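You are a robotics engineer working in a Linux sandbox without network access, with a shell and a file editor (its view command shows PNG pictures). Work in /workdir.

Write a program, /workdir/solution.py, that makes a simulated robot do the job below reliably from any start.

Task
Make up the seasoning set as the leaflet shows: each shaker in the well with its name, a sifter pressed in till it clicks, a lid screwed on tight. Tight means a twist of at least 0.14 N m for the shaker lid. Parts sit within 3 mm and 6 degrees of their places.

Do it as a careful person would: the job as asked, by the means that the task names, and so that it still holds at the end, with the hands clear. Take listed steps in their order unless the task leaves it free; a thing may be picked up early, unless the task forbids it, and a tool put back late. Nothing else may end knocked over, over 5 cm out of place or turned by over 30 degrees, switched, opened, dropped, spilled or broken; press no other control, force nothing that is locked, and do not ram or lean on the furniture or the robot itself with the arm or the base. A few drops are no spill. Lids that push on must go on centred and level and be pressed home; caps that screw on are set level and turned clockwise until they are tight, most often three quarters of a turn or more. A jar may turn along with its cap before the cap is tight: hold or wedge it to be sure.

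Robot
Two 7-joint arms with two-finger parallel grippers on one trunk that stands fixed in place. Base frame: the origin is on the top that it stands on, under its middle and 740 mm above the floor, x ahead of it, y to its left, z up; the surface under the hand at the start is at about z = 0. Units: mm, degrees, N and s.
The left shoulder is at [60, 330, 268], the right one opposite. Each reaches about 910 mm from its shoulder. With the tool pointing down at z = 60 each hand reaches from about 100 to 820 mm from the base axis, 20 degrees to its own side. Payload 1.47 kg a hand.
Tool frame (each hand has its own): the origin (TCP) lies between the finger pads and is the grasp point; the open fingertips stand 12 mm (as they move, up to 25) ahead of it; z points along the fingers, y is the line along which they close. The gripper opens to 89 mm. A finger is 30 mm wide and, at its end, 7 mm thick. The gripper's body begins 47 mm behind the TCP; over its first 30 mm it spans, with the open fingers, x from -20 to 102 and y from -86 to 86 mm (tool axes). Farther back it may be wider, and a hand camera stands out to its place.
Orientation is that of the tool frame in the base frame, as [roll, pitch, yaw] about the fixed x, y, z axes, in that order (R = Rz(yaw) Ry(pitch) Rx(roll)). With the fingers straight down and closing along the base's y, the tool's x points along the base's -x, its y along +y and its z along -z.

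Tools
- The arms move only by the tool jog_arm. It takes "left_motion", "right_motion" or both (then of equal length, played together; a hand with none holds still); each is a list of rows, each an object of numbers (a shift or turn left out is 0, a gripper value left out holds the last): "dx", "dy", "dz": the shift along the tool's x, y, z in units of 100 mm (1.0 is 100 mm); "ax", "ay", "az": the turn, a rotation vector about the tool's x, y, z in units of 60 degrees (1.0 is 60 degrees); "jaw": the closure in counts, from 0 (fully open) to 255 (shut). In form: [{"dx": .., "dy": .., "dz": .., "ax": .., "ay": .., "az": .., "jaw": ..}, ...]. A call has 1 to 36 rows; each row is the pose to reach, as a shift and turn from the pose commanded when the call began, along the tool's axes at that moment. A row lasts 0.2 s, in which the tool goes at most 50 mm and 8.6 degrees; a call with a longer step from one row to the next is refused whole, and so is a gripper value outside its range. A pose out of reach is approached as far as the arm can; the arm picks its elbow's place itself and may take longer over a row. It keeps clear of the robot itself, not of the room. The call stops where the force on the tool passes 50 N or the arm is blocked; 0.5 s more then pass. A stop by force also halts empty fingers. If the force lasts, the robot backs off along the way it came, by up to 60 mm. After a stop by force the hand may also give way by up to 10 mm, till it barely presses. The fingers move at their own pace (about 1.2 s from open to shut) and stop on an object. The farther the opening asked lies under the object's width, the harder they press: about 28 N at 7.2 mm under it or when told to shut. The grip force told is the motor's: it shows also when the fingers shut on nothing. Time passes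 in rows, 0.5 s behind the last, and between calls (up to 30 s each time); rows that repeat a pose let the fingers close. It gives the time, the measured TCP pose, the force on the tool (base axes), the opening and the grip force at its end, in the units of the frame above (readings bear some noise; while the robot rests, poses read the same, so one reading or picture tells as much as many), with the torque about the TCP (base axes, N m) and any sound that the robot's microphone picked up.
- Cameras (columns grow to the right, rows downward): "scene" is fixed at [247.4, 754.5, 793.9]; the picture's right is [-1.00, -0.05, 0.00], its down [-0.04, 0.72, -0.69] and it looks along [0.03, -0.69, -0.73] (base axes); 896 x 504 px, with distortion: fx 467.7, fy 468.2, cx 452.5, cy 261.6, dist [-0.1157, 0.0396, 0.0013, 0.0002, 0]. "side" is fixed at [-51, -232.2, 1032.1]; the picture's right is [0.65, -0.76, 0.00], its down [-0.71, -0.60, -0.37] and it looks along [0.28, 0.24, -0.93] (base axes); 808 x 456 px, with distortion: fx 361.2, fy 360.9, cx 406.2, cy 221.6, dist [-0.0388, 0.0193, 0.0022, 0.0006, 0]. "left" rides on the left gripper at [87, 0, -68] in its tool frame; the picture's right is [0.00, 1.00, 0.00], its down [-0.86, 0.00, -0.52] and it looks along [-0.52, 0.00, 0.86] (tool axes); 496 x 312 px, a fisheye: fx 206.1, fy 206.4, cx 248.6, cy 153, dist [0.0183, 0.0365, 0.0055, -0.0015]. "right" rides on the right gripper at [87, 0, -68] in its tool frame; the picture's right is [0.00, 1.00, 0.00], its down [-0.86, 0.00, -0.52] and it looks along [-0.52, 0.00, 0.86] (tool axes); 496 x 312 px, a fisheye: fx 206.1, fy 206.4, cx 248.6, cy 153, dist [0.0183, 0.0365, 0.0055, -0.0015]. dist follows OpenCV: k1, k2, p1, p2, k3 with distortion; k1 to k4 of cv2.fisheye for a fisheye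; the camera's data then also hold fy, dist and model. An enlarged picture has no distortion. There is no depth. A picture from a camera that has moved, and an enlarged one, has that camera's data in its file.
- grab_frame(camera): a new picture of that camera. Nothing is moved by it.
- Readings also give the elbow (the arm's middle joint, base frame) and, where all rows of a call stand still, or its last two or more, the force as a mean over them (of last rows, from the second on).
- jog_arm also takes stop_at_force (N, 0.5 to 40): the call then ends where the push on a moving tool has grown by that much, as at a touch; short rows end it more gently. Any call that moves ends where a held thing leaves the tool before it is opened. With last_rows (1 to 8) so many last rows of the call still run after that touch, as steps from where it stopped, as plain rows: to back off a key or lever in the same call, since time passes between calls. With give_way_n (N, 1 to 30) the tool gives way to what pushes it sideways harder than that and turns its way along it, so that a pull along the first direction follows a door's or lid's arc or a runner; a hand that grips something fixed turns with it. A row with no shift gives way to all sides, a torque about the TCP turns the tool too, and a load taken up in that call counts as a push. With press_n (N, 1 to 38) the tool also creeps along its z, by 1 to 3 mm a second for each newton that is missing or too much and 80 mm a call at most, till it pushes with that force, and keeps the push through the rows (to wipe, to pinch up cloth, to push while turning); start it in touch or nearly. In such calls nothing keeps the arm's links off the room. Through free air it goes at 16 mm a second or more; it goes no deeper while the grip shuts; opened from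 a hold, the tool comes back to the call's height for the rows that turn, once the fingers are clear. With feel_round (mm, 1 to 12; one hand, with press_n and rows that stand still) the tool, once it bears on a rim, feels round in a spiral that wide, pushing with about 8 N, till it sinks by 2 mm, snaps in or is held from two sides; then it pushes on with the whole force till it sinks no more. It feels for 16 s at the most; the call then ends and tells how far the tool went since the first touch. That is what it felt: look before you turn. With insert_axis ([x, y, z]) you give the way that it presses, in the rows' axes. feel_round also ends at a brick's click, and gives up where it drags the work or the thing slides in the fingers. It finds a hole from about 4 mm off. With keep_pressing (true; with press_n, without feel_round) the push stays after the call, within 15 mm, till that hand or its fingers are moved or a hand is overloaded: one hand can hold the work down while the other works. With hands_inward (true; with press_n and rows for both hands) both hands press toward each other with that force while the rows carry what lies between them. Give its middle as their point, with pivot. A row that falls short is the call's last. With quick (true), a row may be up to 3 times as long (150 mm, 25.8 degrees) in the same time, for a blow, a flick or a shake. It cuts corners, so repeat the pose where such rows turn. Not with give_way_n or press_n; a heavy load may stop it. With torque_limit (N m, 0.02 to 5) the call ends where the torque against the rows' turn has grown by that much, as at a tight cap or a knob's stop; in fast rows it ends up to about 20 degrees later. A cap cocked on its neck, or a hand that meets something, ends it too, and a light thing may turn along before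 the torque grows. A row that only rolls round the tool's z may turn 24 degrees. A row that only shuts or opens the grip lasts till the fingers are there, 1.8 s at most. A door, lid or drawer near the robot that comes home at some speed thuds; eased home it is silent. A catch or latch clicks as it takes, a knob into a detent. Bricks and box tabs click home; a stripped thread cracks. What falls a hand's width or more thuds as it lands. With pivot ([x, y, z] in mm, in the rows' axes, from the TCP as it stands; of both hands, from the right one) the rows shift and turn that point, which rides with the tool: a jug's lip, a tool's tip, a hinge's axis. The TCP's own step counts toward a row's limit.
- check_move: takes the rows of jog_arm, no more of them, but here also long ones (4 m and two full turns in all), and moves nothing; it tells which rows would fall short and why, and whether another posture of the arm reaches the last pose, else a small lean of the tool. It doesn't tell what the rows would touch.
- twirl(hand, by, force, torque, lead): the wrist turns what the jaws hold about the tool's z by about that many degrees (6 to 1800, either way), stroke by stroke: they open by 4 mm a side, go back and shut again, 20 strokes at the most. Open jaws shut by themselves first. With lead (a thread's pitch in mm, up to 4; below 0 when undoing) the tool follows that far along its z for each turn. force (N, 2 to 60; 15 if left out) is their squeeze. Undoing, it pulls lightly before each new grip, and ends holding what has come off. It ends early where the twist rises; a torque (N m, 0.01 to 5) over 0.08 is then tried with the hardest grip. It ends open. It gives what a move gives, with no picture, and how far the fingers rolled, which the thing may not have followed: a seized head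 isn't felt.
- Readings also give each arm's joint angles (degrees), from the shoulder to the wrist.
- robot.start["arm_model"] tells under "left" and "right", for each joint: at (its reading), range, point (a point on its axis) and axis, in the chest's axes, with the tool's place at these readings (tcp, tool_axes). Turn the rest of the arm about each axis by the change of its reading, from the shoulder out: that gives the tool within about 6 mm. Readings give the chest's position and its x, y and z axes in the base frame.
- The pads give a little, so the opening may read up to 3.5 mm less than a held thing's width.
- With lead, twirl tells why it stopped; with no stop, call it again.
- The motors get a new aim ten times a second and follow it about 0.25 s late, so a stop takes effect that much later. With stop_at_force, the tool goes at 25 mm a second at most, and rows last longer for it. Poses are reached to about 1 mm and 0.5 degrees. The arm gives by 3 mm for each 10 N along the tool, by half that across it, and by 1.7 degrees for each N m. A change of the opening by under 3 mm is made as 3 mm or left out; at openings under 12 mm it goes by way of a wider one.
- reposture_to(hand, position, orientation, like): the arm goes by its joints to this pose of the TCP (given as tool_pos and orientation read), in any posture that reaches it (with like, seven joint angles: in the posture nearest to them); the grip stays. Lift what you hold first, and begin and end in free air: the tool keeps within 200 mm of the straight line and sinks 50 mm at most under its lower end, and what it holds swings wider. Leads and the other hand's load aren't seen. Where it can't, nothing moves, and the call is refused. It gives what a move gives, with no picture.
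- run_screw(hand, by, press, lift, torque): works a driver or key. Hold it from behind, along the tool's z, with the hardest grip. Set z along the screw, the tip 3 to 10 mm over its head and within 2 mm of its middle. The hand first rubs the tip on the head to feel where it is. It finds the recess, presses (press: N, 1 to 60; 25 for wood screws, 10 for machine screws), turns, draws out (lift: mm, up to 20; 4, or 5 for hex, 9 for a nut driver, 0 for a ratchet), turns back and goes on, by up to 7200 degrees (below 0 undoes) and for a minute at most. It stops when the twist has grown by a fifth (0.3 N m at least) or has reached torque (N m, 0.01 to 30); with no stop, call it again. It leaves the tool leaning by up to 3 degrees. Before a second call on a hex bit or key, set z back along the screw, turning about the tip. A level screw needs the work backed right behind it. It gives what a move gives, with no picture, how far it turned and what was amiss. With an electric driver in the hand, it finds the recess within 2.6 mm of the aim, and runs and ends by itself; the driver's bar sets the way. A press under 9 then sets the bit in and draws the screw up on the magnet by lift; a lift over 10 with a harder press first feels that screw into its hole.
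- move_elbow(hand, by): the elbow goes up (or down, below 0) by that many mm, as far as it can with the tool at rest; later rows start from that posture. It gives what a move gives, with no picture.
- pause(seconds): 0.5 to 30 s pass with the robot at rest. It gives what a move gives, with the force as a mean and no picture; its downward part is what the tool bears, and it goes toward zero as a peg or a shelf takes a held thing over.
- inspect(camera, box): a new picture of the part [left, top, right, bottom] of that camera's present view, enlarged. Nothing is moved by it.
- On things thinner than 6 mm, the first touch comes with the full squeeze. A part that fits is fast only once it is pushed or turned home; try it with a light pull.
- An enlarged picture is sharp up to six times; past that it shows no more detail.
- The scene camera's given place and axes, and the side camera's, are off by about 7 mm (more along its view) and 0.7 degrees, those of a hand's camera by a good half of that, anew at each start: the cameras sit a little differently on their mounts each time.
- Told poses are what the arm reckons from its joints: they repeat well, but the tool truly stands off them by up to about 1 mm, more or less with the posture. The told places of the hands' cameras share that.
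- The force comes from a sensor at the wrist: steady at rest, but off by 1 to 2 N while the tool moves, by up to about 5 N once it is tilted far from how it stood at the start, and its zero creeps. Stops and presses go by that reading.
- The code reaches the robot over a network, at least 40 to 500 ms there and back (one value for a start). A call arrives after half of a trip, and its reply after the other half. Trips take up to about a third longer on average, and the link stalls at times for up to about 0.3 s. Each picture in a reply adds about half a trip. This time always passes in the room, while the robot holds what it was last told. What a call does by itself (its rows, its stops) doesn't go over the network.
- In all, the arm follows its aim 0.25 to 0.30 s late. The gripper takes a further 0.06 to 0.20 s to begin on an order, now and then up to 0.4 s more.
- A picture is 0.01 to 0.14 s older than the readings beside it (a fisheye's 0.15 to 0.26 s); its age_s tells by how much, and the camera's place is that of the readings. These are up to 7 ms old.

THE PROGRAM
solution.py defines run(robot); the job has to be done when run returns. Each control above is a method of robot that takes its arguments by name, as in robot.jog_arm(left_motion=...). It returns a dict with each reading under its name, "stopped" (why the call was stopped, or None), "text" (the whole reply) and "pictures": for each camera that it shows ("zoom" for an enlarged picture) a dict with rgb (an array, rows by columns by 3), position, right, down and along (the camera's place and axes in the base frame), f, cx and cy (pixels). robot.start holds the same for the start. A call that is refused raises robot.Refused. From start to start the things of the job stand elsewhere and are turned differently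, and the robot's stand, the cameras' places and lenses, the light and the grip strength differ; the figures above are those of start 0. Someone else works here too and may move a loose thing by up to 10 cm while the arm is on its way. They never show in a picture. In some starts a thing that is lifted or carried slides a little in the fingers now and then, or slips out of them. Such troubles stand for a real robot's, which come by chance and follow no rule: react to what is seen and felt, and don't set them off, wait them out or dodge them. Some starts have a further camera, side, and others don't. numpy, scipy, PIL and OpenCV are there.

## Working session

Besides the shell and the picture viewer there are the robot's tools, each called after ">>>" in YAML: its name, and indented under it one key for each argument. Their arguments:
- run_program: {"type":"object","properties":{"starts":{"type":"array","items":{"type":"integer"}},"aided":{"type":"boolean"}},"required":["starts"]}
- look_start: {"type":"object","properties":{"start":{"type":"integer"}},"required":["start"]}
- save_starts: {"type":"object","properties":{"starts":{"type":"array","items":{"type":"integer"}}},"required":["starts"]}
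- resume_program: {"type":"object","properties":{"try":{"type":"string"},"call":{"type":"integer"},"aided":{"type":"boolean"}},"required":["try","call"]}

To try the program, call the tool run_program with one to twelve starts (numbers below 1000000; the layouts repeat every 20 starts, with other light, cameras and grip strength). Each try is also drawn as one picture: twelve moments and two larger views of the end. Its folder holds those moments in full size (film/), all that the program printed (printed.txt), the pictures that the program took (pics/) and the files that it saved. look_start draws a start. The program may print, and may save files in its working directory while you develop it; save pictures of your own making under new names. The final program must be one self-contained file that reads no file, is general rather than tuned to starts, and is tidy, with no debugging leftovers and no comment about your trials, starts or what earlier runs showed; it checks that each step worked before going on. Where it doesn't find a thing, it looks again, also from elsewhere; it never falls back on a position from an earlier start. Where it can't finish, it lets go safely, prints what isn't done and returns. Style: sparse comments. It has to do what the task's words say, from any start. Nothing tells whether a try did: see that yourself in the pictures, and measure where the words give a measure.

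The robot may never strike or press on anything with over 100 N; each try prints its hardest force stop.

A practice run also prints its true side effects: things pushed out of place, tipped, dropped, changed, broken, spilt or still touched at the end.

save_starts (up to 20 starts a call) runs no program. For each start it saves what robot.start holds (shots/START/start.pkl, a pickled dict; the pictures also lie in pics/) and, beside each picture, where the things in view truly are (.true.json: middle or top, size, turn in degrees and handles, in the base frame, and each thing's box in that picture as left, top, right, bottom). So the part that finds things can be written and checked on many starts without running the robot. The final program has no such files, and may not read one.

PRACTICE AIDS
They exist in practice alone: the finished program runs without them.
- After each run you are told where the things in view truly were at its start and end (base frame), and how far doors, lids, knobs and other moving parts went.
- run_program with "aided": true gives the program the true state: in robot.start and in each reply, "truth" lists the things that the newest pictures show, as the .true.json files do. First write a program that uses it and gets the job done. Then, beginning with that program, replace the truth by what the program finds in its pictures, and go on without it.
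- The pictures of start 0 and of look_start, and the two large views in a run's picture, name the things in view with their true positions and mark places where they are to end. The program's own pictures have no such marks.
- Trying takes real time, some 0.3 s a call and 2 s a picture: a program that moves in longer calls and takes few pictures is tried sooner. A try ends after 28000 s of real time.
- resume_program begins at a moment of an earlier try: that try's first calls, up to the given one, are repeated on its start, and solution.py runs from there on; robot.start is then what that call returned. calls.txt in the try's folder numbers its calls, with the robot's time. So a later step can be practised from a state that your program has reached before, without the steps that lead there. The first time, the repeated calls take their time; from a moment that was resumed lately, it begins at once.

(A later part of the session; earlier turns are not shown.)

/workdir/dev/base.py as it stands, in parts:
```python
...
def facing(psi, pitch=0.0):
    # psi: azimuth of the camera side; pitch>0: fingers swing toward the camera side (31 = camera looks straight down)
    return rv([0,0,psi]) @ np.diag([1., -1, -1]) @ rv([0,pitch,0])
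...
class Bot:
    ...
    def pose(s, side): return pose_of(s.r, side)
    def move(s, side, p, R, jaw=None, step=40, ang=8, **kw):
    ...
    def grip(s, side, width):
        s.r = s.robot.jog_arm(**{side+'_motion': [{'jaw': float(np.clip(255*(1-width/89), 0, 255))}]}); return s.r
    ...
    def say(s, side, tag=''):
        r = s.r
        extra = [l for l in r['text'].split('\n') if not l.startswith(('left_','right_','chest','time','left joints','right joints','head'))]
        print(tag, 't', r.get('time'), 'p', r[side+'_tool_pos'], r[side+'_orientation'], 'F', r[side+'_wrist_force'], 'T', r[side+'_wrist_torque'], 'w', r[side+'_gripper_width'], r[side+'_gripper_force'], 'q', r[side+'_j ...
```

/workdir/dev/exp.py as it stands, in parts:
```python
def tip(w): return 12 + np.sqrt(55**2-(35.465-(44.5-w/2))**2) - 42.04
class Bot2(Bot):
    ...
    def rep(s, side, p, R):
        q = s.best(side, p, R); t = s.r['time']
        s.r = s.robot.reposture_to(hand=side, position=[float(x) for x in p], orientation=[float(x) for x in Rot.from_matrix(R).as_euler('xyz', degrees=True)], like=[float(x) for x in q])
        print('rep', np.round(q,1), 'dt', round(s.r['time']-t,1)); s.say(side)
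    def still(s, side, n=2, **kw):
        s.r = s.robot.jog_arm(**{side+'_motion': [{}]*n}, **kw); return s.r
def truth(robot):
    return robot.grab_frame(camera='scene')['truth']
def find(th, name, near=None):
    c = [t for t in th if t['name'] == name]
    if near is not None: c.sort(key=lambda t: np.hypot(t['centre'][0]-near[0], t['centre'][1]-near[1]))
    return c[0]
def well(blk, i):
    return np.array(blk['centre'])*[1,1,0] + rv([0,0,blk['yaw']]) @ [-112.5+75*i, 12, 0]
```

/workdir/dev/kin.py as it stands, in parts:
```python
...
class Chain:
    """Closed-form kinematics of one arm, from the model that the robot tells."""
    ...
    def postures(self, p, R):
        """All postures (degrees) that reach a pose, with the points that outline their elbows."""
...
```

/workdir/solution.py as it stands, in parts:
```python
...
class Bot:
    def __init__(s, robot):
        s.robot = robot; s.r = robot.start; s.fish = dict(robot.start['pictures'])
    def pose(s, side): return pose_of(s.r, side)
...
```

View /workdir/pics/a.png

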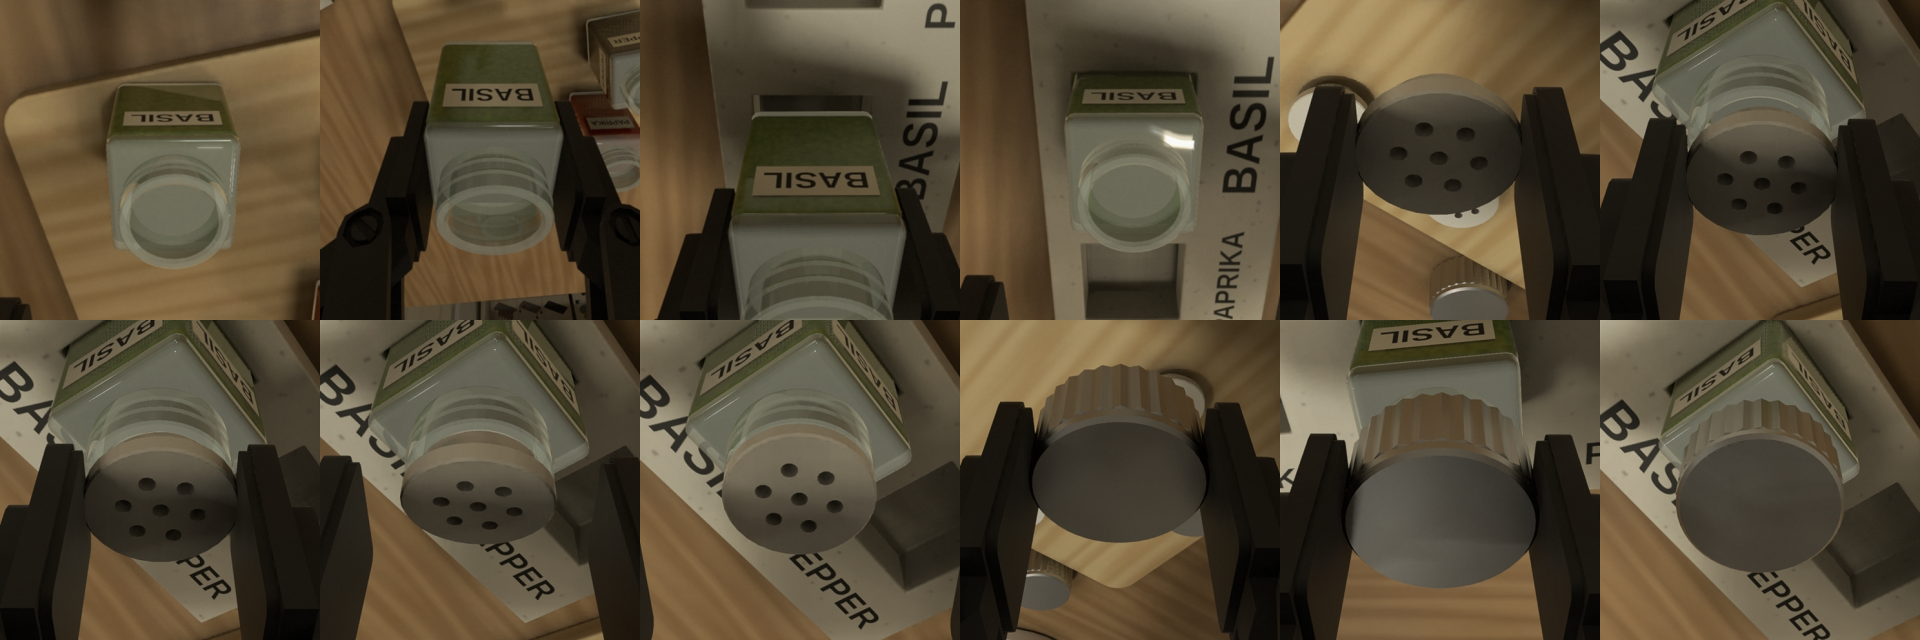

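```bash
cd /workdir
sed -i "s/extra = \[l for l in r\['text'\].*/extra = [l[:150] for l in r['text'].split('\\\\n') if not any(k in l[:28] for k in ('tool_pos','orientation','wrist_','gripper_','joint','elbow','chest','time:','head pan','mean force','stopped in'))]/; s/'q', r\[side+'_joint angles'\], 'el', r\[side+'_elbow'\], r\['stopped'\], extra/(r['stopped'] or '')[:80], extra or ''/" dev/base.py
cat dev/base.py dev/kin.py dev/exp.py > solution.py; cat >> solution.py <<'EOF'

def run(robot):
    b = Bot2(robot); L='left'; Rr='right'
    th = robot.start['truth']; blk = find(th, 'seasoning block')
    b.rep(Rr, [430,-280,280], facing(20))
    b.rep(L, [350,311,250], facing(-60))
    for name, i, off, dy, yaw in (('basil',2,[1.5,0,0],0,30),('garlic',0,[0,2.5,0],0,-16),('paprika',1,[2,-2,0],3,1)):
        sh = find(truth(robot), name+' shaker'); c = np.array(sh['centre']); R = facing(yaw)
        b.move(L, [c[0],c[1],170], R, jaw=255*(1-60/89))
        sh = find(truth(robot), name+' shaker'); c = np.array(sh['centre']); R = facing(yaw+(sh['yaw']-yaw+45)%90-45)
        b.move(L, [c[0],c[1],170], R)
        b.move(L, [c[0],c[1],67.6], R, step=20); b.grip(L, 30); b.say(L,'grip')
        b.move(L, [c[0],c[1],170], R)
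        w = well(blk, i)+off; R = facing(blk['yaw']+dy)
        b.move(L, w+[0,0,170], R); b.move(L, w+[0,0,100], R); b.move(L, w+[0,0,93], R); b.say(L,'over well')
        b.move(L, w+[0,0,62], R, step=4, stop_at_force=5); b.say(L,'in')
        if b.pose(L)[0][2] > 72:
            b.still(L, 4, press_n=10, feel_round=5); b.say(L,'feel')
        b.grip(L, 56)
        b.move(L, b.pose(L)[0]*[1,1,0]+[0,0,170], b.pose(L)[1])
        print(find(truth(robot), name+' shaker'), well(blk,i))
    b.move(L, [350,550,280], facing(30))
    for i, near, off in ((2,(332,-114),[1,0,0]),(1,(342,-210),[0,2,0]),(0,(253,-143),[-3,0,0])):
        w = well(blk,i)
        c = np.array(find(truth(robot), 'sifter', near)['centre']); R = facing(40)
        b.move(Rr, [c[0],c[1],130], R, jaw=255*(1-50/89))
        c = np.array(find(truth(robot), 'sifter', c)['centre'])
        b.move(Rr, [c[0],c[1],60], R); b.move(Rr, [c[0],c[1],10+5+tip(33)], R, step=8)
        b.grip(Rr, 0); b.say(Rr,'grip')
        b.move(Rr, [c[0],c[1],140], R); R = facing(60)
        b.move(Rr, w+off+[0,0,140], R); b.move(Rr, w+off+[0,0,117], R); b.move(Rr, w+off+[0,0,116], R); b.say(Rr,'over')
        b.move(Rr, w+off+[0,0,100], R, step=1.5, stop_at_force=3); b.say(Rr,'touch')
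        b.still(Rr, 4, press_n=8 if i else 32, feel_round=4); b.say(Rr,'feel')
        print(find(truth(robot),'sifter',w), w)
        p = b.pose(Rr)[0]
        b.grip(Rr, 46); b.move(Rr, p+[0,0,20], R); b.grip(Rr, 0 if i != 1 else 12)
        b.move(Rr, w+[0,0,105], R, step=2, stop_at_force=3); b.say(Rr,'touch top')
        for f in (18, 23, 28, 34):
            b.still(Rr, 5, press_n=f); b.say(Rr,'press %d'%f)
        b.move(Rr, w+[0,0,140], R, jaw=255*(1-60/89))
        print(find(truth(robot),'sifter',w), w)
    for i, near, off, tq in ((2,(395,-109),[1,0,0],(.2,.3,.4,.6,.9)),(1,(397,-215),[0,2.2,0],(.2,)),(0,(357,-303),[-3.2,0,0],(.2,))):
        w = well(blk,i)
        c = np.array(find(truth(robot), 'shaker lid', near)['centre']); R = facing(30)
        b.move(Rr, [c[0],c[1],130], R, jaw=255*(1-60/89))
        c = np.array(find(truth(robot), 'shaker lid', c)['centre'])
        b.move(Rr, [c[0],c[1],70], R); b.move(Rr, [c[0],c[1],10+5+tip(41)], R, step=10); b.grip(Rr, 30); b.say(Rr,'grip lid')
        b.move(Rr, [c[0],c[1],140], R); R = facing(60)
        b.move(Rr, w+off+[0,0,140], R); b.move(Rr, w+off+[0,0,120], R); b.move(Rr, w+off+[0,0,119], R); b.say(Rr,'over')
        b.move(Rr, w+off+[0,0,95], R, step=2, stop_at_force=3); b.say(Rr,'touch')
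        if b.pose(Rr)[0][2] > 107:
            b.still(Rr, 4, press_n=8, feel_round=4); b.say(Rr,'feel')
        print(find(truth(robot),'shaker lid',w))
        for t in tq:
            b.r = robot.twirl(hand=Rr, by=720, force=20, torque=t, lead=4); b.say(Rr,'twirl %.2f'%t)
            print(find(truth(robot),'shaker lid',w))
        b.move(Rr, b.pose(Rr)[0]+[0,0,50], b.pose(Rr)[1])
    print(b.r['text'])
EOF
```

```text
(no output)
```

>>> run_program:
  starts: [18]
  aided: true

```text
start 18: the program ran to its end; ended at 621 s after 172 calls; force stops 0; side effects: none; picture: runs/006_start18/film.png
truly, at the start (base frame, mm): seasoning block middle [305.0, 90.0, 15.0], turned -90.0 degrees; garlic shaker middle [349.0, 449.0, 46.0], turned 74.0 degrees; paprika shaker middle [255.0, 461.0, 46.0], turned -89.0 degrees; basil shaker middle [375.0, 304.0, 46.0], turned 30.0 degrees; pepper shaker middle [287.0, 300.0, 46.0], turned 123.0 degrees; sifter middle [253.0, -143.0, 16.0], turned 90.0 degrees; sifter middle [179.0, -295.0, 6.0], turned -90.0 degrees; sifter middle [332.0, -114.0, 16.0], turned -177.0 degrees; sifter middle [342.0, -210.0, 16.0], turned 165.0 degrees; shaker lid middle [253.0, -287.0, 20.0], turned 90.0 degrees; shaker lid middle [357.0, -303.0, 20.0], turned -9.0 degrees; shaker lid middle [395.0, -109.0, 20.0], turned -23.0 degrees; shaker lid middle [397.0, -215.0, 20.0], turned 90.0 degrees; seasoning set leaflet middle [575.0, 171.0, 133.0], turned -78.0 degrees; lid board middle [325.0, -215.0, 5.0], turned -90.0 degrees; basil plant middle [625.0, -511.0, 125.0], turned -90.0 degrees
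truly, at the end (base frame, mm): seasoning block middle [303.0, 91.0, 15.0], turned -90.0 degrees; garlic shaker middle [314.0, 204.0, 46.0], turned 2.0 degrees; paprika shaker middle [315.0, 129.0, 46.0], turned -178.0 degrees; basil shaker middle [316.0, 54.0, 46.0], turned -90.0 degrees; pepper shaker middle [287.0, 300.0, 46.0], turned 123.0 degrees; sifter middle [314.0, 204.0, 81.0], turned 108.0 degrees; sifter middle [179.0, -295.0, 6.0], turned -90.0 degrees; sifter middle [316.0, 54.0, 81.0], turned -163.0 degrees; sifter middle [315.0, 129.0, 81.0], turned 176.0 degrees; shaker lid middle [253.0, -287.0, 20.0], turned 90.0 degrees; shaker lid middle [314.0, 204.0, 80.0], turned -158.0 degrees; shaker lid middle [316.0, 54.0, 80.0], turned -168.0 degrees; shaker lid middle [315.0, 129.0, 80.0], turned -54.0 degrees; shaker board middle [320.0, 380.0, 5.0], turned -90.0 degrees; seasoning set leaflet middle [575.0, 171.0, 133.0], turned -78.0 degrees; lid board middle [325.0, -215.0, 5.0], turned -90.0 degrees
e on the tool changed by as much as was a 
feel t 508.9 p [317.3, 135.9, 100.7] [179.7, 0.2, 58.6] F [-1.9, -7.1, 7.7] T [-0.04, -0.04, -0.03] w 42.0 24.6  ['the right tool went since the first touch: [-0.8, 5.0, -5.8]']
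{'name': 'shaker lid', 'centre': [317.0, 135.0, 88.0], 'size': [42.0, 42.0, 20.0], 'yaw': 121.0, 'tilt': 6, 'foot_top_z': [75.0, 100.0]}
twirl 0.20 t 558.8 p [315.0, 129.1, 97.0] [179.7, -0.6, 52.0] F [0.0, -1.1, -0.1] T [0.18, -0.01, 0.01] w 62.8 0.0 the twist at the wrist rose to the torque asked for ['fingers rolled: 529.0', 'strokes: 6', 'stopped: the twist at the wrist rose to the torque asked for']
{'name': 'shaker lid', 'centre': [315.0, 129.0, 80.0], 'size': [42.0, 42.0, 20.0], 'yaw': -54.0, 'tilt': 0, 'foot_top_z': [70.0, 90.0]}
grip lid t 568.7 p [357.1, -302.7, 38.7] [180.0, -0.1, 29.9] F [-0.2, -1.0, 0.3] T [0.14, -0.04, 0.0] w 41.6 25.2  
over t 575.6 p [314.0, 202.7, 117.7] [179.7, 0.2, 60.3] F [0.0, -1.2, -0.3] T [0.17, -0.02, 0.0] w 41.6 25.0  
touch t 578.2 p [314.1, 202.5, 104.8] [-179.8, 0.3, 59.8] F [-0.1, -0.6, 0.3] T [0.17, -0.04, 0.0] w 41.2 24.7 stopped in row 9 (right hand): the force on the tool changed by as much as was a 
{'name': 'shaker lid', 'centre': [314.0, 203.0, 86.0], 'size': [42.0, 42.0, 20.0], 'yaw': 21.0, 'tilt': 0, 'foot_top_z': [76.0, 96.0]}
twirl 0.20 t 618.9 p [315.1, 202.8, 99.6] [179.5, -0.1, -62.5] F [0.2, -1.1, -0.1] T [0.17, 0.03, 0.0] w 61.6 0.0 the twist at the wrist rose to the torque asked for ['fingers rolled: 490.0', 'strokes: 5', 'stopped: the twist at the wrist rose to the torque asked for']
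{'name': 'shaker lid', 'centre': [314.0, 204.0, 80.0], 'size': [42.0, 42.0, 20.0], 'yaw': -158.0, 'tilt': 0, 'foot_top_z': [70.0, 90.0]}
time: 620.6
left_tool_pos: [349.6, 549.4, 280.1]
left_orientation: [-180.0, 0.0, 29.9]
left_wrist_force: [0.1, -0.1, -0.4]
left_wrist_torque: [0.01, 0.03, 0.0]
left_gripper_width: 56.4
left_gripper_force: 0.0
left_joint angles: [-24.1, -22.7, -11.1, 130.2, -4.5, 72.2, -3.1]
left_elbow: [-4.1, 312.9, 558.1]
right_tool_pos: [315.1, 202.8, 150.3]
right_orientation: [179.5, 0.0, -62.5]
right_wrist_force: [0.3, -1.0, -0.1]
right_wrist_torque: [0.15, 0.03, 0.0]
right_gripper_width: 62.0
right_gripper_force: 0.2
right_joint angles: [70.9, 27.6, -8.0, 92.9, 4.5, 60.1, 124.0]
right_elbow: [126.9, -160.0, 502.9]
right joints allow a turn about the tool's z of: [60.0, -330.0]
chest position: [0.2, -0.2, 268.0]
chest axes: [[1.0, 0.0, 0.0], [0.0, 1.0, 0.0], [0.0, 0.0, 1.0]]
```

```bash
cd /workdir; head -78 runs/006_start18/printed.txt | sed "s/'size': \[[^]]*\], //; s/'name': //; s/stopped in row [0-9]* (.* hand): the force.*was a/STOP/; s/stopped in row [0-9]* (.* hand): the force.*was as/STOP/; s/\[-*1[78][0-9]\.[0-9], [^]]*\]//" | cut -c1-290
```

```text
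rep [  8.7 -20.3  -0.8 128.7  -0.3  71.7 -12. ] dt 3.3
 t 3.3 p [430.3, -280.0, 279.9]  F [0.0, -0.2, -0.1] T [0.01, 0.0, 0.01] w 88.8 0.0  
rep [  4.3 -37.1  -0.5 145.8  -0.3  71.3 -56. ] dt 2.8
 t 6.1 p [349.5, 311.3, 249.7]  F [-0.2, 0.2, -0.3] T [-0.03, -0.01, 0.0] w 88.8 0.0  
grip t 14.4 p [374.1, 304.6, 68.4]  F [0.0, 0.4, 0.1] T [-0.02, 0.0, 0.0] w 42.0 24.7  
over well t 22.0 p [318.6, 52.2, 93.6]  F [-0.1, 0.0, -1.3] T [-0.01, -0.02, 0.0] w 42.0 25.3  
in t 23.5 p [318.0, 52.2, 85.8]  F [-0.1, 0.1, -1.4] T [0.0, -0.01, 0.0] w 42.0 25.5 STOPs 
feel t 27.0 p [317.7, 52.6, 68.4]  F [-0.4, 0.6, 0.6] T [-0.02, -0.03, 0.0] w 42.0 24.5 stopped in row 4 (left hand): it sank and bears again, or is held from two sides ['the left tool went since the first touch: [-0.7, 0.7, -17.4]']
{'basil shaker', 'centre': [317.0, 52.0, 46.0], 'yaw': -90.0, 'tilt': 0, 'foot_top_z': [10.0, 82.0]} [317.   52.5   0. ]
grip t 39.8 p [348.5, 449.2, 67.2]  F [-0.3, 0.2, 0.2] T [-0.02, -0.05, 0.0] w 42.0 25.2  
over well t 46.3 p [317.2, 204.9, 91.9]  F [-0.1, 0.0, -1.4] T [0.0, 0.0, 0.0] w 42.0 24.9  
in t 47.9 p [317.6, 204.4, 85.3]  F [-0.6, -1.8, -0.8] T [-0.09, -0.02, -0.03] w 42.0 25.4 STOPs 
feel t 67.5 p [312.0, 203.9, 67.5]  F [4.3, 1.4, 6.2] T [-0.08, -0.06, -0.1] w 42.0 24.8  ['the left tool went since the first touch: [-5.3, 0.2, 0.2]']
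{'garlic shaker', 'centre': [313.0, 204.0, 46.0], 'yaw': 1.0, 'tilt': 0, 'foot_top_z': [10.0, 82.0]} [317.  202.5   0. ]
grip t 80.1 p [254.1, 460.4, 68.2]  F [0.0, 0.3, 0.1] T [-0.03, 0.0, 0.0] w 42.0 24.7  
over well t 88.5 p [318.9, 126.0, 93.0]  F [0.0, 0.0, -1.5] T [0.01, 0.0, 0.0] w 42.0 24.4  
in t 89.9 p [318.4, 126.1, 88.3]  F [-0.1, 0.3, 0.2] T [0.03, -0.02, 0.0] w 42.0 24.6 STOPs 
feel t 98.5 p [314.2, 129.3, 68.3]  F [0.2, 0.2, 0.4] T [0.02, 0.0, -0.01] w 42.0 24.6 stopped in row 4 (left hand): it sank and bears again, or is held from two sides ['the left tool went since the first touch: [-5.3, 3.6, -20.0]']
{'paprika shaker', 'centre': [314.0, 128.0, 46.0], 'yaw': -178.0, 'tilt': 0, 'foot_top_z': [10.0, 82.0]} [317.  127.5   0. ]
grip t 113.3 p [332.6, -114.2, 40.1]  F [-0.3, -0.4, 0.7] T [0.02, -0.04, 0.0] w 33.2 24.7  
over t 118.5 p [319.2, 52.7, 116.2]  F [-0.1, -0.5, 0.0] T [0.07, -0.01, 0.0] w 33.2 24.8  
touch t 120.4 p [318.4, 52.4, 111.2]  F [-0.3, -0.8, 0.3] T [0.08, 0.03, 0.0] w 33.2 25.1 STOP 
feel t 137.7 p [320.3, 53.2, 107.4]  F [-6.9, 3.4, 7.6] T [0.25, 0.36, -0.04] w 33.2 24.8  ['the right tool went since the first touch: [1.2, -0.1, -3.7]']
{'sifter', 'centre': [319.0, 53.0, 83.0], 'yaw': -157.0, 'tilt': 2, 'foot_top_z': [77.0, 89.0]} [317.   52.5   0. ]
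touch top t 145.1 p [318.9, 51.6, 111.5]  F [-0.2, -0.6, 0.8] T [0.07, -0.01, 0.0] w 0.0 18.9 STOP 
press 18 t 146.9 p [319.9, 52.8, 110.1]  F [-3.7, -6.5, 18.3] T [-0.15, 0.12, 0.01] w 0.0 18.6  ['heard: snap']
press 23 t 148.7 p [320.3, 52.9, 110.0]  F [-5.2, -8.9, 22.9] T [-0.21, 0.13, 0.05] w 0.0 18.6  
press 28 t 150.5 p [320.6, 52.8, 109.8]  F [-6.5, -10.6, 26.9] T [-0.22, 0.16, 0.04] w 0.0 18.9  
press 34 t 152.3 p [320.7, 53.0, 109.7]  F [-6.4, -12.6, 32.4] T [-0.31, 0.2, 0.04] w 0.0 18.8  
{'sifter', 'centre': [316.0, 54.0, 81.0], 'yaw': -163.0, 'tilt': 0, 'foot_top_z': [75.0, 86.0]} [317.   52.5   0. ]
grip t 162.9 p [341.6, -210.5, 39.0]  F [-0.3, -0.6, 0.2] T [0.09, -0.02, 0.01] w 33.2 24.8  
over t 168.8 p [317.4, 128.7, 115.0]  F [-0.2, -0.7, -0.1] T [0.1, -0.02, 0.01] w 33.2 25.1  
touch t 170.9 p [317.5, 129.6, 111.1]  F [-0.3, -0.6, 0.5] T [0.08, -0.01, 0.0] w 33.2 24.5 STOP 
feel t 188.3 p [311.0, 127.9, 106.9]  F [4.0, -0.7, 7.4] T [0.05, -0.23, 0.0] w 33.2 25.3  ['the right tool went since the first touch: [-7.5, -2.7, -4.2]']
{'sifter', 'centre': [312.0, 128.0, 83.0], 'yaw': -176.0, 'tilt': 2, 'foot_top_z': [77.0, 90.0]} [317.  127.5   0. ]
touch top t 195.4 p [314.5, 127.5, 112.3]  F [-0.1, -0.9, 0.3] T [0.11, -0.02, 0.01] w 12.0 0.1 STOP 
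press 18 t 197.2 p [314.2, 128.5, 110.9]  F [-3.2, -6.9, 17.7] T [-0.12, 0.01, 0.0] w 12.0 0.1  ['heard: snap']
press 23 t 199.0 p [314.5, 128.3, 110.7]  F [-4.4, -8.7, 23.0] T [-0.18, 0.07, -0.03] w 12.4 0.7  
press 28 t 200.8 p [314.7, 128.5, 110.6]  F [-5.6, -10.6, 27.4] T [-0.22, 0.11, -0.05] w 12.4 1.1  
press 34 t 202.6 p [314.7, 128.7, 110.5]  F [-5.9, -12.9, 32.7] T [-0.32, 0.11, -0.04] w 12.8 1.8  
{'sifter', 'centre': [315.0, 129.0, 81.0], 'yaw': 175.0, 'tilt': 0, 'foot_top_z': [75.0, 86.0]} [317.  127.5   0. ]
grip t 211.7 p [253.5, -142.7, 40.0]  F [-0.2, -0.7, -0.2] T [0.11, -0.03, 0.0] w 33.2 24.6  
over t 217.7 p [313.9, 202.0, 116.0]  F [-0.3, -0.7, -0.2] T [0.11, -0.05, 0.0] w 32.8 24.4  
touch t 219.6 p [313.8, 202.6, 110.9]  F [-0.3, 0.0, 0.1] T [0.09, -0.02, 0.0] w 32.8 25.1 STOP 
feel t 237.6 p [313.1, 203.8, 106.3]  F [-0.1, 0.6, 10.2] T [0.1, -0.12, 0.0] w 32.8 24.8  ['the right tool went since the first touch: [-0.2, 0.7, 0.1]']
{'sifter', 'centre': [313.0, 204.0, 82.0], 'yaw': 108.0, 'tilt': 2, 'foot_top_z': [76.0, 88.0]} [317.  202.5   0. ]
touch top t 244.8 p [315.7, 202.2, 111.3]  F [-0.1, -0.9, 0.5] T [0.13, -0.02, 0.0] w 0.0 19.2 STOP 
press 18 t 246.5 p [315.7, 203.3, 109.9]  F [-2.3, -7.3, 17.4] T [-0.11, 0.06, 0.0] w 0.0 18.9  ['heard: snap']
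press 23 t 248.3 p [315.8, 203.3, 109.8]  F [-3.5, -10.3, 23.8] T [-0.18, 0.1, -0.02] w 0.0 19.1  
press 28 t 250.1 p [315.9, 203.5, 109.7]  F [-4.2, -12.8, 29.0] T [-0.26, 0.15, -0.02] w 0.0 18.8  
press 34 t 251.9 p [316.1, 203.7, 109.7]  F [-5.3, -15.2, 33.9] T [-0.38, 0.15, 0.01] w 0.0 19.1  
{'sifter', 'centre': [314.0, 204.0, 81.0], 'yaw': 107.0, 'tilt': 0, 'foot_top_z': [75.0, 86.0]} [317.  202.5   0. ]
grip lid t 261.6 p [394.6, -109.0, 38.9]  F [-0.3, -0.8, 0.2] T [0.13, -0.03, 0.0] w 41.6 24.8  
over t 266.6 p [318.3, 52.3, 119.5]  F [-0.3, -0.7, -0.1] T [0.12, -0.05, 0.0] w 41.6 24.6  
touch t 268.3 p [318.6, 52.0, 114.4]  F [-0.2, -1.0, 0.3] T [0.14, -0.04, -0.01] w 41.6 25.4 STOP 
feel t 281.0 p [317.6, 49.8, 104.2]  F [-0.4, -0.7, 1.1] T [0.09, -0.07, 0.0] w 40.8 24.9 stopped in row 4 (right hand): it sank and bears again, or is held from two side ['the right tool went since the first touch: [-1.3, -2.8, -9.9]']
{'shaker lid', 'centre': [317.0, 50.0, 87.0], 'yaw': 14.0, 'tilt': 3, 'foot_top_z': [76.0, 98.0]}
twirl 0.20 t 329.5 p [315.3, 51.3, 100.4]  F [-0.4, -0.8, 0.0] T [0.12, -0.06, 0.01] w 61.2 0.1 the twist at the wrist rose to the torque asked for ['fingers rolled: 523.0', 'strokes: 6', 'stopped: the twist at the wrist rose to the torque asked for']
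{'shaker lid', 'centre': [316.0, 53.0, 80.0], 'yaw': -166.0, 'tilt': 0, 'foot_top_z': [70.0, 90.0]}
twirl 0.30 t 342.9 p [314.7, 52.1, 99.8]  F [-0.3, -0.7, -0.1] T [0.12, -0.05, 0.0] w 60.8 0.0 the twist at the wrist rose to the torque asked for ['fingers rolled: 1.0', 'strokes: 2', 'stopped: the twist at the wrist rose to the torque asked for']
{'shaker lid', 'centre': [316.0, 54.0, 80.0], 'yaw': -164.0, 'tilt': 0, 'foot_top_z': [70.0, 90.0]}
twirl 0.40 t 357.1 p [315.0, 52.8, 100.1]  F [-0.2, -0.8, -0.2] T [0.13, -0.03, 0.0] w 62.4 0.0 the twist at the wrist rose to the torque asked for ['fingers rolled: 11.0', 'strokes: 2', 'stopped: the twist at the wrist rose to the torque asked for']
{'shaker lid', 'centre': [316.0, 54.0, 80.0], 'yaw': -167.0, 'tilt': 0, 'foot_top_z': [70.0, 90.0]}
twirl 0.60 t 418.1 p [314.3, 52.4, 96.9]  F [-0.2, -0.6, 0.2] T [0.1, -0.03, 0.01] w 60.8 0.1  ['fingers rolled: 720.0', 'strokes: 6']
{'shaker lid', 'centre': [315.0, 54.0, 80.0], 'yaw': -169.0, 'tilt': 0, 'foot_top_z': [70.0, 90.0]}
twirl 0.90 t 473.5 p [315.2, 53.2, 95.7]  F [-0.2, -0.8, -0.1] T [0.12, -0.03, 0.0] w 60.8 0.0 it turns too hard, or the strokes slip, at about 0.59 N m ['fingers rolled: 337.0', 'strokes: 7', 'stopped: it turns too hard, or the strokes slip, at about 0.59 N m']
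{'shaker lid', 'centre': [316.0, 54.0, 80.0], 'yaw': -168.0, 'tilt': 0, 'foot_top_z': [70.0, 90.0]}
grip lid t 482.9 p [396.7, -214.9, 38.9]  F [-0.1, -1.1, 0.0] T [0.15, -0.01, 0.01] w 42.0 25.0  
over t 489.0 p [317.3, 129.1, 118.9]  F [0.0, -0.9, -0.3] T [0.12, -0.01, 0.01] w 42.0 24.4  
touch t 490.7 p [317.3, 129.5, 113.7]  F [-0.4, -0.9, 0.1] T [0.12, 0.01, 0.01] w 42.0 25.3 STOP 
feel t 508.9 p [317.3, 135.9, 100.7]  F [-1.9, -7.1, 7.7] T [-0.04, -0.04, -0.03] w 42.0 24.6  ['the right tool went since the first touch: [-0.8, 5.0, -5.8]']
{'shaker lid', 'centre': [317.0, 135.0, 88.0], 'yaw': 121.0, 'tilt': 6, 'foot_top_z': [75.0, 100.0]}
twirl 0.20 t 558.8 p [315.0, 129.1, 97.0]  F [0.0, -1.1, -0.1] T [0.18, -0.01, 0.01] w 62.8 0.0 the twist at the wrist rose to the torque asked for ['fingers rolled: 529.0', 'strokes: 6', 'stopped: the twist at the wrist rose to the torque asked for']
{'shaker lid', 'centre': [315.0, 129.0, 80.0], 'yaw': -54.0, 'tilt': 0, 'foot_top_z': [70.0, 90.0]}
grip lid t 568.7 p [357.1, -302.7, 38.7]  F [-0.2, -1.0, 0.3] T [0.14, -0.04, 0.0] w 41.6 25.2  
over t 575.6 p [314.0, 202.7, 117.7]  F [0.0, -1.2, -0.3] T [0.17, -0.02, 0.0] w 41.6 25.0  
touch t 578.2 p [314.1, 202.5, 104.8]  F [-0.1, -0.6, 0.3] T [0.17, -0.04, 0.0] w 41.2 24.7 STOP 
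{'shaker lid', 'centre': [314.0, 203.0, 86.0], 'yaw': 21.0, 'tilt': 0, 'foot_top_z': [76.0, 96.0]}
```

```bash
cd /workdir
cat > dev/p0_geom.py <<'EOF'
"""Makes up the seasoning set: shakers into their wells, sifters pressed in, lids screwed on."""
import itertools

import cv2
import numpy as np
from scipy.spatial.transform import Rotation

UP = np.array([0.0, 0.0, 1.0])
SPICES = ('garlic', 'paprika', 'basil', 'pepper')

# Sizes in mm. A thing's frame has its origin in the middle and z along its axis.
SIZE = {'shaker': (42, 42, 72), 'sifter': (34, 34, 11), 'lid': (42, 42, 20), 'block': (304, 96, 30),
        'leaflet': (420, 4, 297)}
WELL_X, WELL_Y, WELL_WIDTH, WELL_FLOOR = (-112.5, -37.5, 37.5, 112.5), 12.0, 44.0, 10.0
BOARD_TOP = 10.0
LEAFLET_LEAN = 27.0
NECK_TOP = WELL_FLOOR + 72
SIFTER_TOP = NECK_TOP + 4
LID_TOP = NECK_TOP + 8
THREAD_PITCH, LID_TORQUE = 4.0, 0.25

CAMERA_AT = np.array([87.0, 0.0, -68.0])
CAMERA_AXES = np.array([[0, 1, 0], [-0.8557, 0, -0.5175], [-0.5175, 0, 0.8557]])
OPEN = 89.0


class Trouble(Exception):
    """A step did not work out."""


# ---------------------------------------------------------------- geometry

def rv(degrees):
    return Rotation.from_rotvec(degrees, degrees=True).as_matrix()


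def rotvec(R):
    return Rotation.from_matrix(R).as_rotvec(degrees=True)


def ry(a):
    c, s = np.cos(a), np.sin(a)
    o = np.zeros_like(c)
    return np.stack([c, o, s, o, o + 1, o, -s, o, c], -1).reshape(np.shape(c) + (3, 3))


def rz(a):
    c, s = np.cos(a), np.sin(a)
    o = np.zeros_like(c)
    return np.stack([c, -s, o, s, c, o, o, o, o + 1], -1).reshape(np.shape(c) + (3, 3))


def yawed(degrees):
    return rz(np.radians(degrees))


def wrap(angle, period=360):
    return (angle + period / 2) % period - period / 2


def unit(v):
    return v / (np.linalg.norm(v, axis=-1, keepdims=True) + 1e-12)


def bearing(v):
    return np.degrees(np.arctan2(v[1], v[0]))


def at_height(p, z):
    return np.array([p[0], p[1], z], float)


def lean_of(axis):
    """The rotation vector that takes the vertical to an axis."""
    across = np.cross(UP, axis)
    return unit(across) * np.degrees(np.arctan2(np.linalg.norm(across), axis[2]))


def facing(heading, pitch=0.0):
    """Fingers down, the camera's side toward heading; pitch swings the fingers to that side."""
    return yawed(heading) @ np.diag([1.0, -1, -1]) @ ry(np.radians(pitch))


def heading_and_lean(R):
    lean = lean_of(-R[:, 2])
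    return bearing(rv(-lean) @ R[:, 0]), lean


def lattice(low, high, step):
    """Points on the faces of a box."""
    ticks = [np.linspace(a, b, int(np.ceil(abs(b - a) / step)) + 1) for a, b in zip(low, high)]
    points = np.stack(np.meshgrid(*ticks, indexing='ij'), -1).reshape(-1, 3)
    return points[(np.isclose(points, low) | np.isclose(points, high)).any(1)]


class Thing:
    def __init__(self, kind, p, R=np.eye(3), size=None, name=None):
        self.kind, self.name = kind, name or kind
        self.p, self.R = np.array(p, float), np.array(R, float)
        self.half = np.array(SIZE[kind] if size is None else size, float) / 2

    def moved(self, p, R=None):
        return Thing(self.kind, p, self.R if R is None else R, 2 * self.half, self.name)

    def place(self, points):
        return np.asarray(points, float) @ self.R.T + self.p

    @property
    def tilt(self):
        return np.degrees(np.arccos(np.clip(self.R[2, 2], -1, 1)))

    @property
    def yaw(self):
        return bearing(self.R[:, 0])

    def distance(self, points):
        """Signed distance of points from the thing."""
        local = (points - self.p) @ self.R
        if self.kind in ('sifter', 'lid', 'post'):
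            return box_distance(np.stack([np.hypot(local[..., 0], local[..., 1]), local[..., 2]], -1), self.half[1:])
        return box_distance(local, self.half)


def box_distance(local, half):
    out = np.abs(local) - half
    return np.linalg.norm(np.maximum(out, 0), axis=-1) + np.minimum(out.max(-1), 0)


def tip_reach(width):
    """How far the fingertips stand ahead of the TCP: the fingers swing on 55 mm links."""
    return np.sqrt(55 ** 2 - (width / 2 - 9) ** 2) - 30


def finger_boxes(width):
    y, z = width / 2, tip_reach(width)
    boxes = [((-15, y, z - 9), (15, y + 7, z)), ((-15, y, z - 42), (15, y + 13.5, z - 9)),
             ((-15, y, z - 58), (15, y + 22, z - 42)), ((-15, y, z - 90), (15, y + 43, z - 58))]
    return boxes + [((a[0], -b[1], a[2]), (b[0], -a[1], b[2])) for a, b in boxes]


HAND_BODY = np.vstack([lattice(*box, 22) for box in (
    ((-22, -52, -77), (22, 52, -47)), ((-42, -55, -150), (42, 55, -77)), ((-68, -25, -170), (-42, 25, -95)),
    ((66, -20, -92), (104, 20, -47)), ((42, -10, -125), (66, 10, -75)), ((-48, -48, -290), (48, 48, -150)))])


def finger_points(width):
    return np.vstack([lattice(*box, 8 if box[1][2] > 0 else 16) for box in finger_boxes(width)])


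def gap(points, obstacles):
    """The least distance of some points from a list of things."""
    low, high = points.min(0), points.max(0)
    near = [t for t in obstacles
            if np.linalg.norm(np.maximum(np.maximum(low - t.p, t.p - high), 0)) < np.linalg.norm(t.half) + 40]
    return min([40.0] + [t.distance(points).min() for t in near])


EOF
cat > dev/p1_arm.py <<'EOF'
# ---------------------------------------------------------------- arms

EOF
sed -n '/^class Chain/,$p' dev/kin.py >> dev/p1_arm.py
cat >> dev/p1_arm.py <<'EOF'

    def rated(self, p, R):
        """Postures for a pose and their costs: elbow up and clear of the side wall, joints off their ends."""
        q, outline = self.postures(p, R)
        margin = np.minimum(q - self.limits[:, 0], self.limits[:, 1] - q)
        margin[:, 3] = 2 * np.minimum(q[:, 3] - 30, margin[:, 3])
        sideways = np.abs((outline[:, 0] - self.shoulder) @ unit(np.cross(UP, p - self.shoulder)))
        outward = -outline[:, :, 1].min(1) - 330
        cost = ((np.clip(30 - margin, 0, None) ** 2).sum(1) / 100 + (sideways / 130) ** 2
                + (q[:, 2] / 120) ** 2 + (q[:, 4] / 120) ** 2 + (np.clip(outward - 45, 0, None) / 15) ** 2)
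        ok = (outline[:, 0, 2] > 290) & (outward < 85) & (margin.min(1) > 4)
        return q[ok], cost[ok]

    def strain(self, p, R):
        return min(self.rated(p, R)[1], default=np.inf)

    def follow(self, poses, start=None):
        """The cheapest smooth run of postures through some poses, and its cost."""
        layers = [] if start is None else [(np.array([start]), np.zeros(1), None)]
        for p, R in poses:
            q, cost = self.rated(p, R)
            if not len(q):
                return None, np.inf
            came = None
            if layers:
                before, spent, _ = layers[-1]
                change = q[:, None] - before
                total = spent + (change ** 2) @ [0.3, 1, 0.3, 1, 1, 1, 0.2] / 40 ** 2
                total += ((change[..., 0] + change[..., 2]) / 40) ** 2
                came = total.argmin(1)
                cost = cost + total.min(1)
            layers.append((q, cost, came))
        index, run = layers[-1][1].argmin(), []
        for q, _, came in layers[::-1][:len(poses)]:
            run.append(q[index])
            index = came[index] if came is not None else 0
        return run[::-1], layers[-1][1].min()


class Arm:
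    def __init__(self, robot, side, readings):
        self.robot, self.side, self.readings = robot, side, readings
        self.chain = Chain(robot.start['arm_model'][side], np.array(robot.start['chest position']))
        self.lens = robot.start['pictures'][side]
        self.mount = np.zeros(6)
        self.gain = np.ones(3)
        self.load = None

    @property
    def p(self):
        return np.array(self.readings[self.side + '_tool_pos'], float)

    @property
    def R(self):
        return Rotation.from_euler('xyz', self.readings[self.side + '_orientation'], degrees=True).as_matrix()

    @property
    def joints(self):
        return np.array(self.readings[self.side + '_joint angles'], float)

    @property
    def width(self):
        return self.readings[self.side + '_gripper_width']

    @property
    def force(self):
        return np.array(self.readings[self.side + '_wrist_force'], float)

    def call(self, control, **arguments):
        try:
            reply = getattr(self.robot, control)(**arguments)
        except self.robot.Refused as refusal:
            raise Trouble(f'{control} was refused: {refusal}')
        self.readings.update(reply)
        return reply

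    def rows(self, p, R, step):
        shift, turn = self.R.T @ (p - self.p), rotvec(self.R.T @ R)
        count = int(np.clip(np.ceil(max(np.linalg.norm(shift) / step, np.linalg.norm(turn) / 6)), 1, 36))
        whole = np.r_[shift / 100, turn / 60]
        return [dict(zip(('dx', 'dy', 'dz', 'ax', 'ay', 'az'), (whole * (i + 1) / count).tolist()))
                for i in range(count)]

    def jog(self, rows, **options):
        return self.call('jog_arm', **{self.side + '_motion': rows}, **options)

    def line(self, p, R=None, step=30.0, **options):
        return self.jog(self.rows(p, self.R if R is None else R, step), **options)

    def grip(self, width):
        return self.jog([{'jaw': float(np.clip(255 * (1 - width / OPEN), 0, 255))}])

    def rest(self):
        return self.call('pause', seconds=0.5)

    def shape(self):
        points = [HAND_BODY, finger_points(self.width)]
        if self.load is not None:
            points.append(self.load.place(lattice(-self.load.half, self.load.half, 14)))
        return np.vstack(points)

    def route(self, p, R, height, arc):
        """Poses from here to a goal: up, across at a height (straight, or round the shoulder), down."""
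        shoulder = self.chain.shoulder
        (a0, lean0), (a1, lean1) = heading_and_lean(self.R), heading_and_lean(R)
        out0, out1 = (self.p - shoulder)[:2], (p - shoulder)[:2]
        b0, b1 = bearing(out0), bearing(out1)
        q1, cost = self.chain.rated(p, R)
        guess0, guess1 = (b - self.chain.sign[6] * q[6] for b, q in ((b0, self.joints), (b1, q1[cost.argmin()])))
        a0, a1 = guess0 + wrap(a0 - guess0), guess1 + wrap(a1 - guess1)
        z0, z1 = max(height, self.p[2]), max(height, p[2])
        count = int(np.ceil(max(np.linalg.norm(out1 - out0) / 130, abs(b1 - b0) / 25, abs(a1 - a0) / 100,
                                np.linalg.norm(lean1 - lean0) / 20, abs(z1 - z0) / 130, 1)))
        poses = [(at_height(self.p, z0), self.R)] if z0 > self.p[2] + 3 else []
        for t in np.arange(1, count + 1) / count:
            out = out0 + t * (out1 - out0)
            if arc:
                radius = (1 - t) * np.linalg.norm(out0) + t * np.linalg.norm(out1)
                out = yawed(b0 + t * (b1 - b0))[:2, 0] * radius
            poses.append((at_height(shoulder[:2] + out, z0 + t * (z1 - z0)),
                          rv(lean0 + t * (lean1 - lean0)) @ facing(a0 + t * (a1 - a0))))
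        return poses + [(p, R)] * int(z1 > p[2])

    def route_gap(self, poses, obstacles):
        shape, least = self.shape(), np.inf
        for (p0, R0), (p1, R1) in zip([(self.p, self.R)] + poses, poses):
            turn = rotvec(R0.T @ R1)
            if np.linalg.norm((p1 - p0)[:2]) > 3 or np.linalg.norm(turn) > 3:
                for t in np.linspace(0, 1, 6):
                    least = min(least, gap(shape @ (R0 @ rv(t * turn)).T + p0 + t * (p1 - p0), obstacles))
        return least

    def travel(self, p, R, obstacles, onward=()):
        """Goes to a pose through free air, arriving in a posture that suits the poses to follow."""
        p = np.array(p, float)
        if self.chain.strain(p, R) == np.inf:
            raise Trouble(f'the {self.side} arm cannot reach {p.round()}')
        lowest, best = min(self.p[2], p[2]), (np.inf, None, None)
        for height in [lowest] + [z for z in (140, 175, 220, 270, 330) if z > lowest + 10]:
            for arc in (True, False):
                poses = self.route(p, R, height, arc)
                run, cost = self.chain.follow(poses + list(onward), self.joints)
                if run is not None and self.route_gap(poses, obstacles) > 16:
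                    best = min(best, (cost / len(run) + height / 30, poses, run), key=lambda b: b[0])
            if best[0] < (height + 35) / 30 + 1:
                break
        if best[1] is None:
            raise Trouble(f'the {self.side} arm finds no way to {p.round()}')
        for (point, frame), q in zip(*best[1:]):
            angles = Rotation.from_matrix(frame).as_euler('xyz', degrees=True)
            reply = self.call('reposture_to', hand=self.side, position=point.tolist(),
                              orientation=angles.tolist(), like=q.tolist())
            if reply['stopped']:
                raise Trouble(reply['stopped'])

    def picture(self, target=None, radius=None, box=None):
        """An enlarged picture of a box in the camera's view, or of the surroundings of a point."""
        if box is None:
            axes = CAMERA_AXES @ self.R.T
            whole = View(dict(self.lens, position=self.p + self.R @ CAMERA_AT,
                              right=axes[0], down=axes[1], along=axes[2]), self)
            corners = whole.project(target + radius * unit(lattice((-1, -1, -1), (1, 1, 1), 1)))
            middle = (corners.min(0) + corners.max(0)) / 2
            half = np.maximum(np.ptp(corners, axis=0) / 2, 30)
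            box = np.clip(np.r_[middle - half, middle + half], 0, np.tile(self.lens['rgb'].shape[1::-1], 2))
            if min(box[2:] - box[:2]) < 20:
                raise Trouble('the place is out of the camera\'s view')
        reply = self.call('inspect', camera=self.side, box=[int(v) for v in box])
        return View(reply['pictures']['zoom'], self)


EOF
cat > dev/p2_view.py <<'EOF'
# ---------------------------------------------------------------- pictures

class View:
    """A hand camera's picture; its pose follows the arm's present estimate of the camera's mount."""

    def __init__(self, picture, arm):
        self.picture, self.arm, self.width = picture, arm, arm.width
        self.told = np.array([picture['right'], picture['down'], picture['along']], float)

    @property
    def position(self):
        return self.picture['position'] + self.arm.mount[:3] @ self.told

    def project(self, points):
        pic = self.picture
        local = (points - self.position) @ (rv(self.arm.mount[3:]) @ self.told).T
        if pic.get('model') == 'fisheye':
            off = np.hypot(local[..., :1], local[..., 1:2]) + 1e-9
            angle = np.arctan2(off, local[..., 2:])
            flat = local[..., :2] / off * angle * np.polyval(np.r_[pic['dist'][::-1], 1], angle ** 2)
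        else:
            flat = local[..., :2] / np.maximum(local[..., 2:], 1.0)
        return flat * [pic['f'], pic.get('fy', pic['f'])] + [pic['cx'], pic['cy']]


EOF
cat > dev/collect.py <<'EOF'
import pickle
def truth_things(th):
    out = []
    for t in th:
        n = t['name']
        if 'leaflet' in n:
            R = yawed(t['yaw']); out.append(Thing('leaflet', np.array(t['centre']) + R @ [0, -96.5+67, 0], R @ rv([-27,0,0])))
        else:
            out.append(Thing('x', t['centre'], yawed(t['yaw']), size=np.array(t['size']) if t['tilt'] < 5 else (72,72,60)))
    return out
def run(robot):
    readings = dict(robot.start)
    arms = {s: Arm(robot, s, readings) for s in ('left','right')}; L, Rr = arms['left'], arms['right']
    th = robot.start['truth']; obs = truth_things(th); log = []
    def shot(arm, tag, **kw):
        v = arm.picture(**kw); log.append(dict(tag=tag, side=arm.side, picture=v.picture, width=v.width, truth=readings.get('truth'), p=arm.p, R=arm.R))
    def go(arm, p, R):
        try: arm.travel(p, R, obs); arm.rest(); return True
        except Trouble as e: print('trouble', e); return False
    def survey(arm, stations):
        for x, y, z, a in stations:
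            if go(arm, [x,y,z], facing(a)):
                for box in ([90,0,270,200],[226,0,406,200]): shot(arm, 'survey', box=box)
    blk = [t for t in th if t['name']=='seasoning block'][0]; c = np.array(blk['centre'])*[1,1,0]+[0,0,30]
    def hover(arm, tgt, a, dist, tag, radius, pitch=0):
        R = facing(a, pitch); p = tgt - R@CAMERA_AXES[2]*dist - R@CAMERA_AT
        if go(arm, p, R): shot(arm, tag, target=tgt, radius=radius)
    go(Rr, [440,-300,300], facing(20))
    survey(L, [(330,150,300,-90),(420,130,300,0),(420,350,300,0),(400,580,300,55),(230,620,300,120)])
    for a, d in ((90,330),(0,330),(-90,330),(-130,220),(50,220)): hover(L, c, a, d, 'block', 165 if d>300 else 100)
    for t in th:
        if t['name'].endswith(' shaker'):
            tgt = np.array(t['centre'],float); a = bearing(tgt-L.chain.shoulder)
            hover(L, tgt, a-60, 230, t['name'], 60); hover(L, tgt, a+60, 230, t['name'], 60)
    for t in th:
        tgt = np.array(t['centre'],float)
        if t['name'] in ('sifter','shaker lid') and np.hypot(*(tgt-Rr.chain.shoulder)[:2]) < 240:
            hover(L, tgt, -10, 230, t['name'], 40); hover(L, tgt, 50, 200, t['name'], 40)
    go(L, [330,560,300], facing(30))
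    survey(Rr, [(420,-290,300,0),(400,-80,300,0),(330,20,300,80),(330,-150,220,10)])
    for a, d in ((0,330),(90,330),(180,330),(-40,220),(140,220)): hover(Rr, c, a, d, 'block', 165 if d>300 else 100)
    for t in th:
        tgt = np.array(t['centre'],float); a = bearing(tgt-Rr.chain.shoulder)
        if t['name'] in ('sifter','shaker lid') and np.hypot(*(tgt-Rr.chain.shoulder)[:2]) >= 240:
            hover(Rr, tgt, a-45, 230, t['name'], 40); hover(Rr, tgt, a+45, 200, t['name'], 40)
    pickle.dump(dict(log=log, truth=th, start={k:v for k,v in robot.start.items()}), open('data.pkl','wb'))
    print(len(log), 'pictures')
EOF
cat dev/p0_geom.py dev/p1_arm.py dev/p2_view.py dev/collect.py > solution.py
cat > dev/fake.py <<'EOF'
# dry run of the motion planning with an ideal robot
import pickle,json,glob,sys,time,numpy as np
from scipy.spatial.transform import Rotation
src=open('/workdir/solution.py').read(); g={}; exec(src,g)
class Fake:
    class Refused(Exception): pass
    def __init__(s,n):
        s.start=pickle.load(open(f'/workdir/shots/{n}/start.pkl','rb')); th={}
        for f in glob.glob(f'/workdir/shots/{n}/pics/*.true.json'):
            for t in json.load(open(f))['things']: th[(t['name'],tuple(t['centre']))]=t
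        s.start['truth']=list(th.values()); s.r={k:v for k,v in s.start.items()}; s.n=0; s.mx=np.zeros(7)
    def reposture_to(s,hand,position,orientation,like):
        d=np.abs(np.array(like)-s.r[hand+'_joint angles']); s.mx=np.maximum(s.mx,d); s.n+=1
        if '-v' in sys.argv: print(hand,np.round(position),np.round(like))
        s.r[hand+'_tool_pos']=position; s.r[hand+'_orientation']=orientation; s.r[hand+'_joint angles']=like; return dict(s.r)
    def pause(s,seconds): return dict(s.r)
    def inspect(s,camera,box): return {'pictures':{'zoom':s.start['pictures'][camera]}}
import os; os.chdir('/tmp')
for n in map(int,[a for a in sys.argv[1:] if a!='-v']):
    f=Fake(n); t=time.time(); g['run'](f); print(n,'hops',f.n,f.mx.round(),round(time.time()-t,1))
EOF
python3 dev/fake.py 0 8 13 19
```

```text
52 pictures
0 hops 88 [53. 25. 53. 35. 19. 16. 90.] 1.2
52 pictures
8 hops 87 [ 48.  34.  24.  32.  27.  23. 102.] 1.0
52 pictures
13 hops 89 [ 54.  27.  38.  29.  13.  23. 102.] 1.4
52 pictures
19 hops 95 [ 41.  33.  42.  31.  30.  19. 106.] 1.7
```

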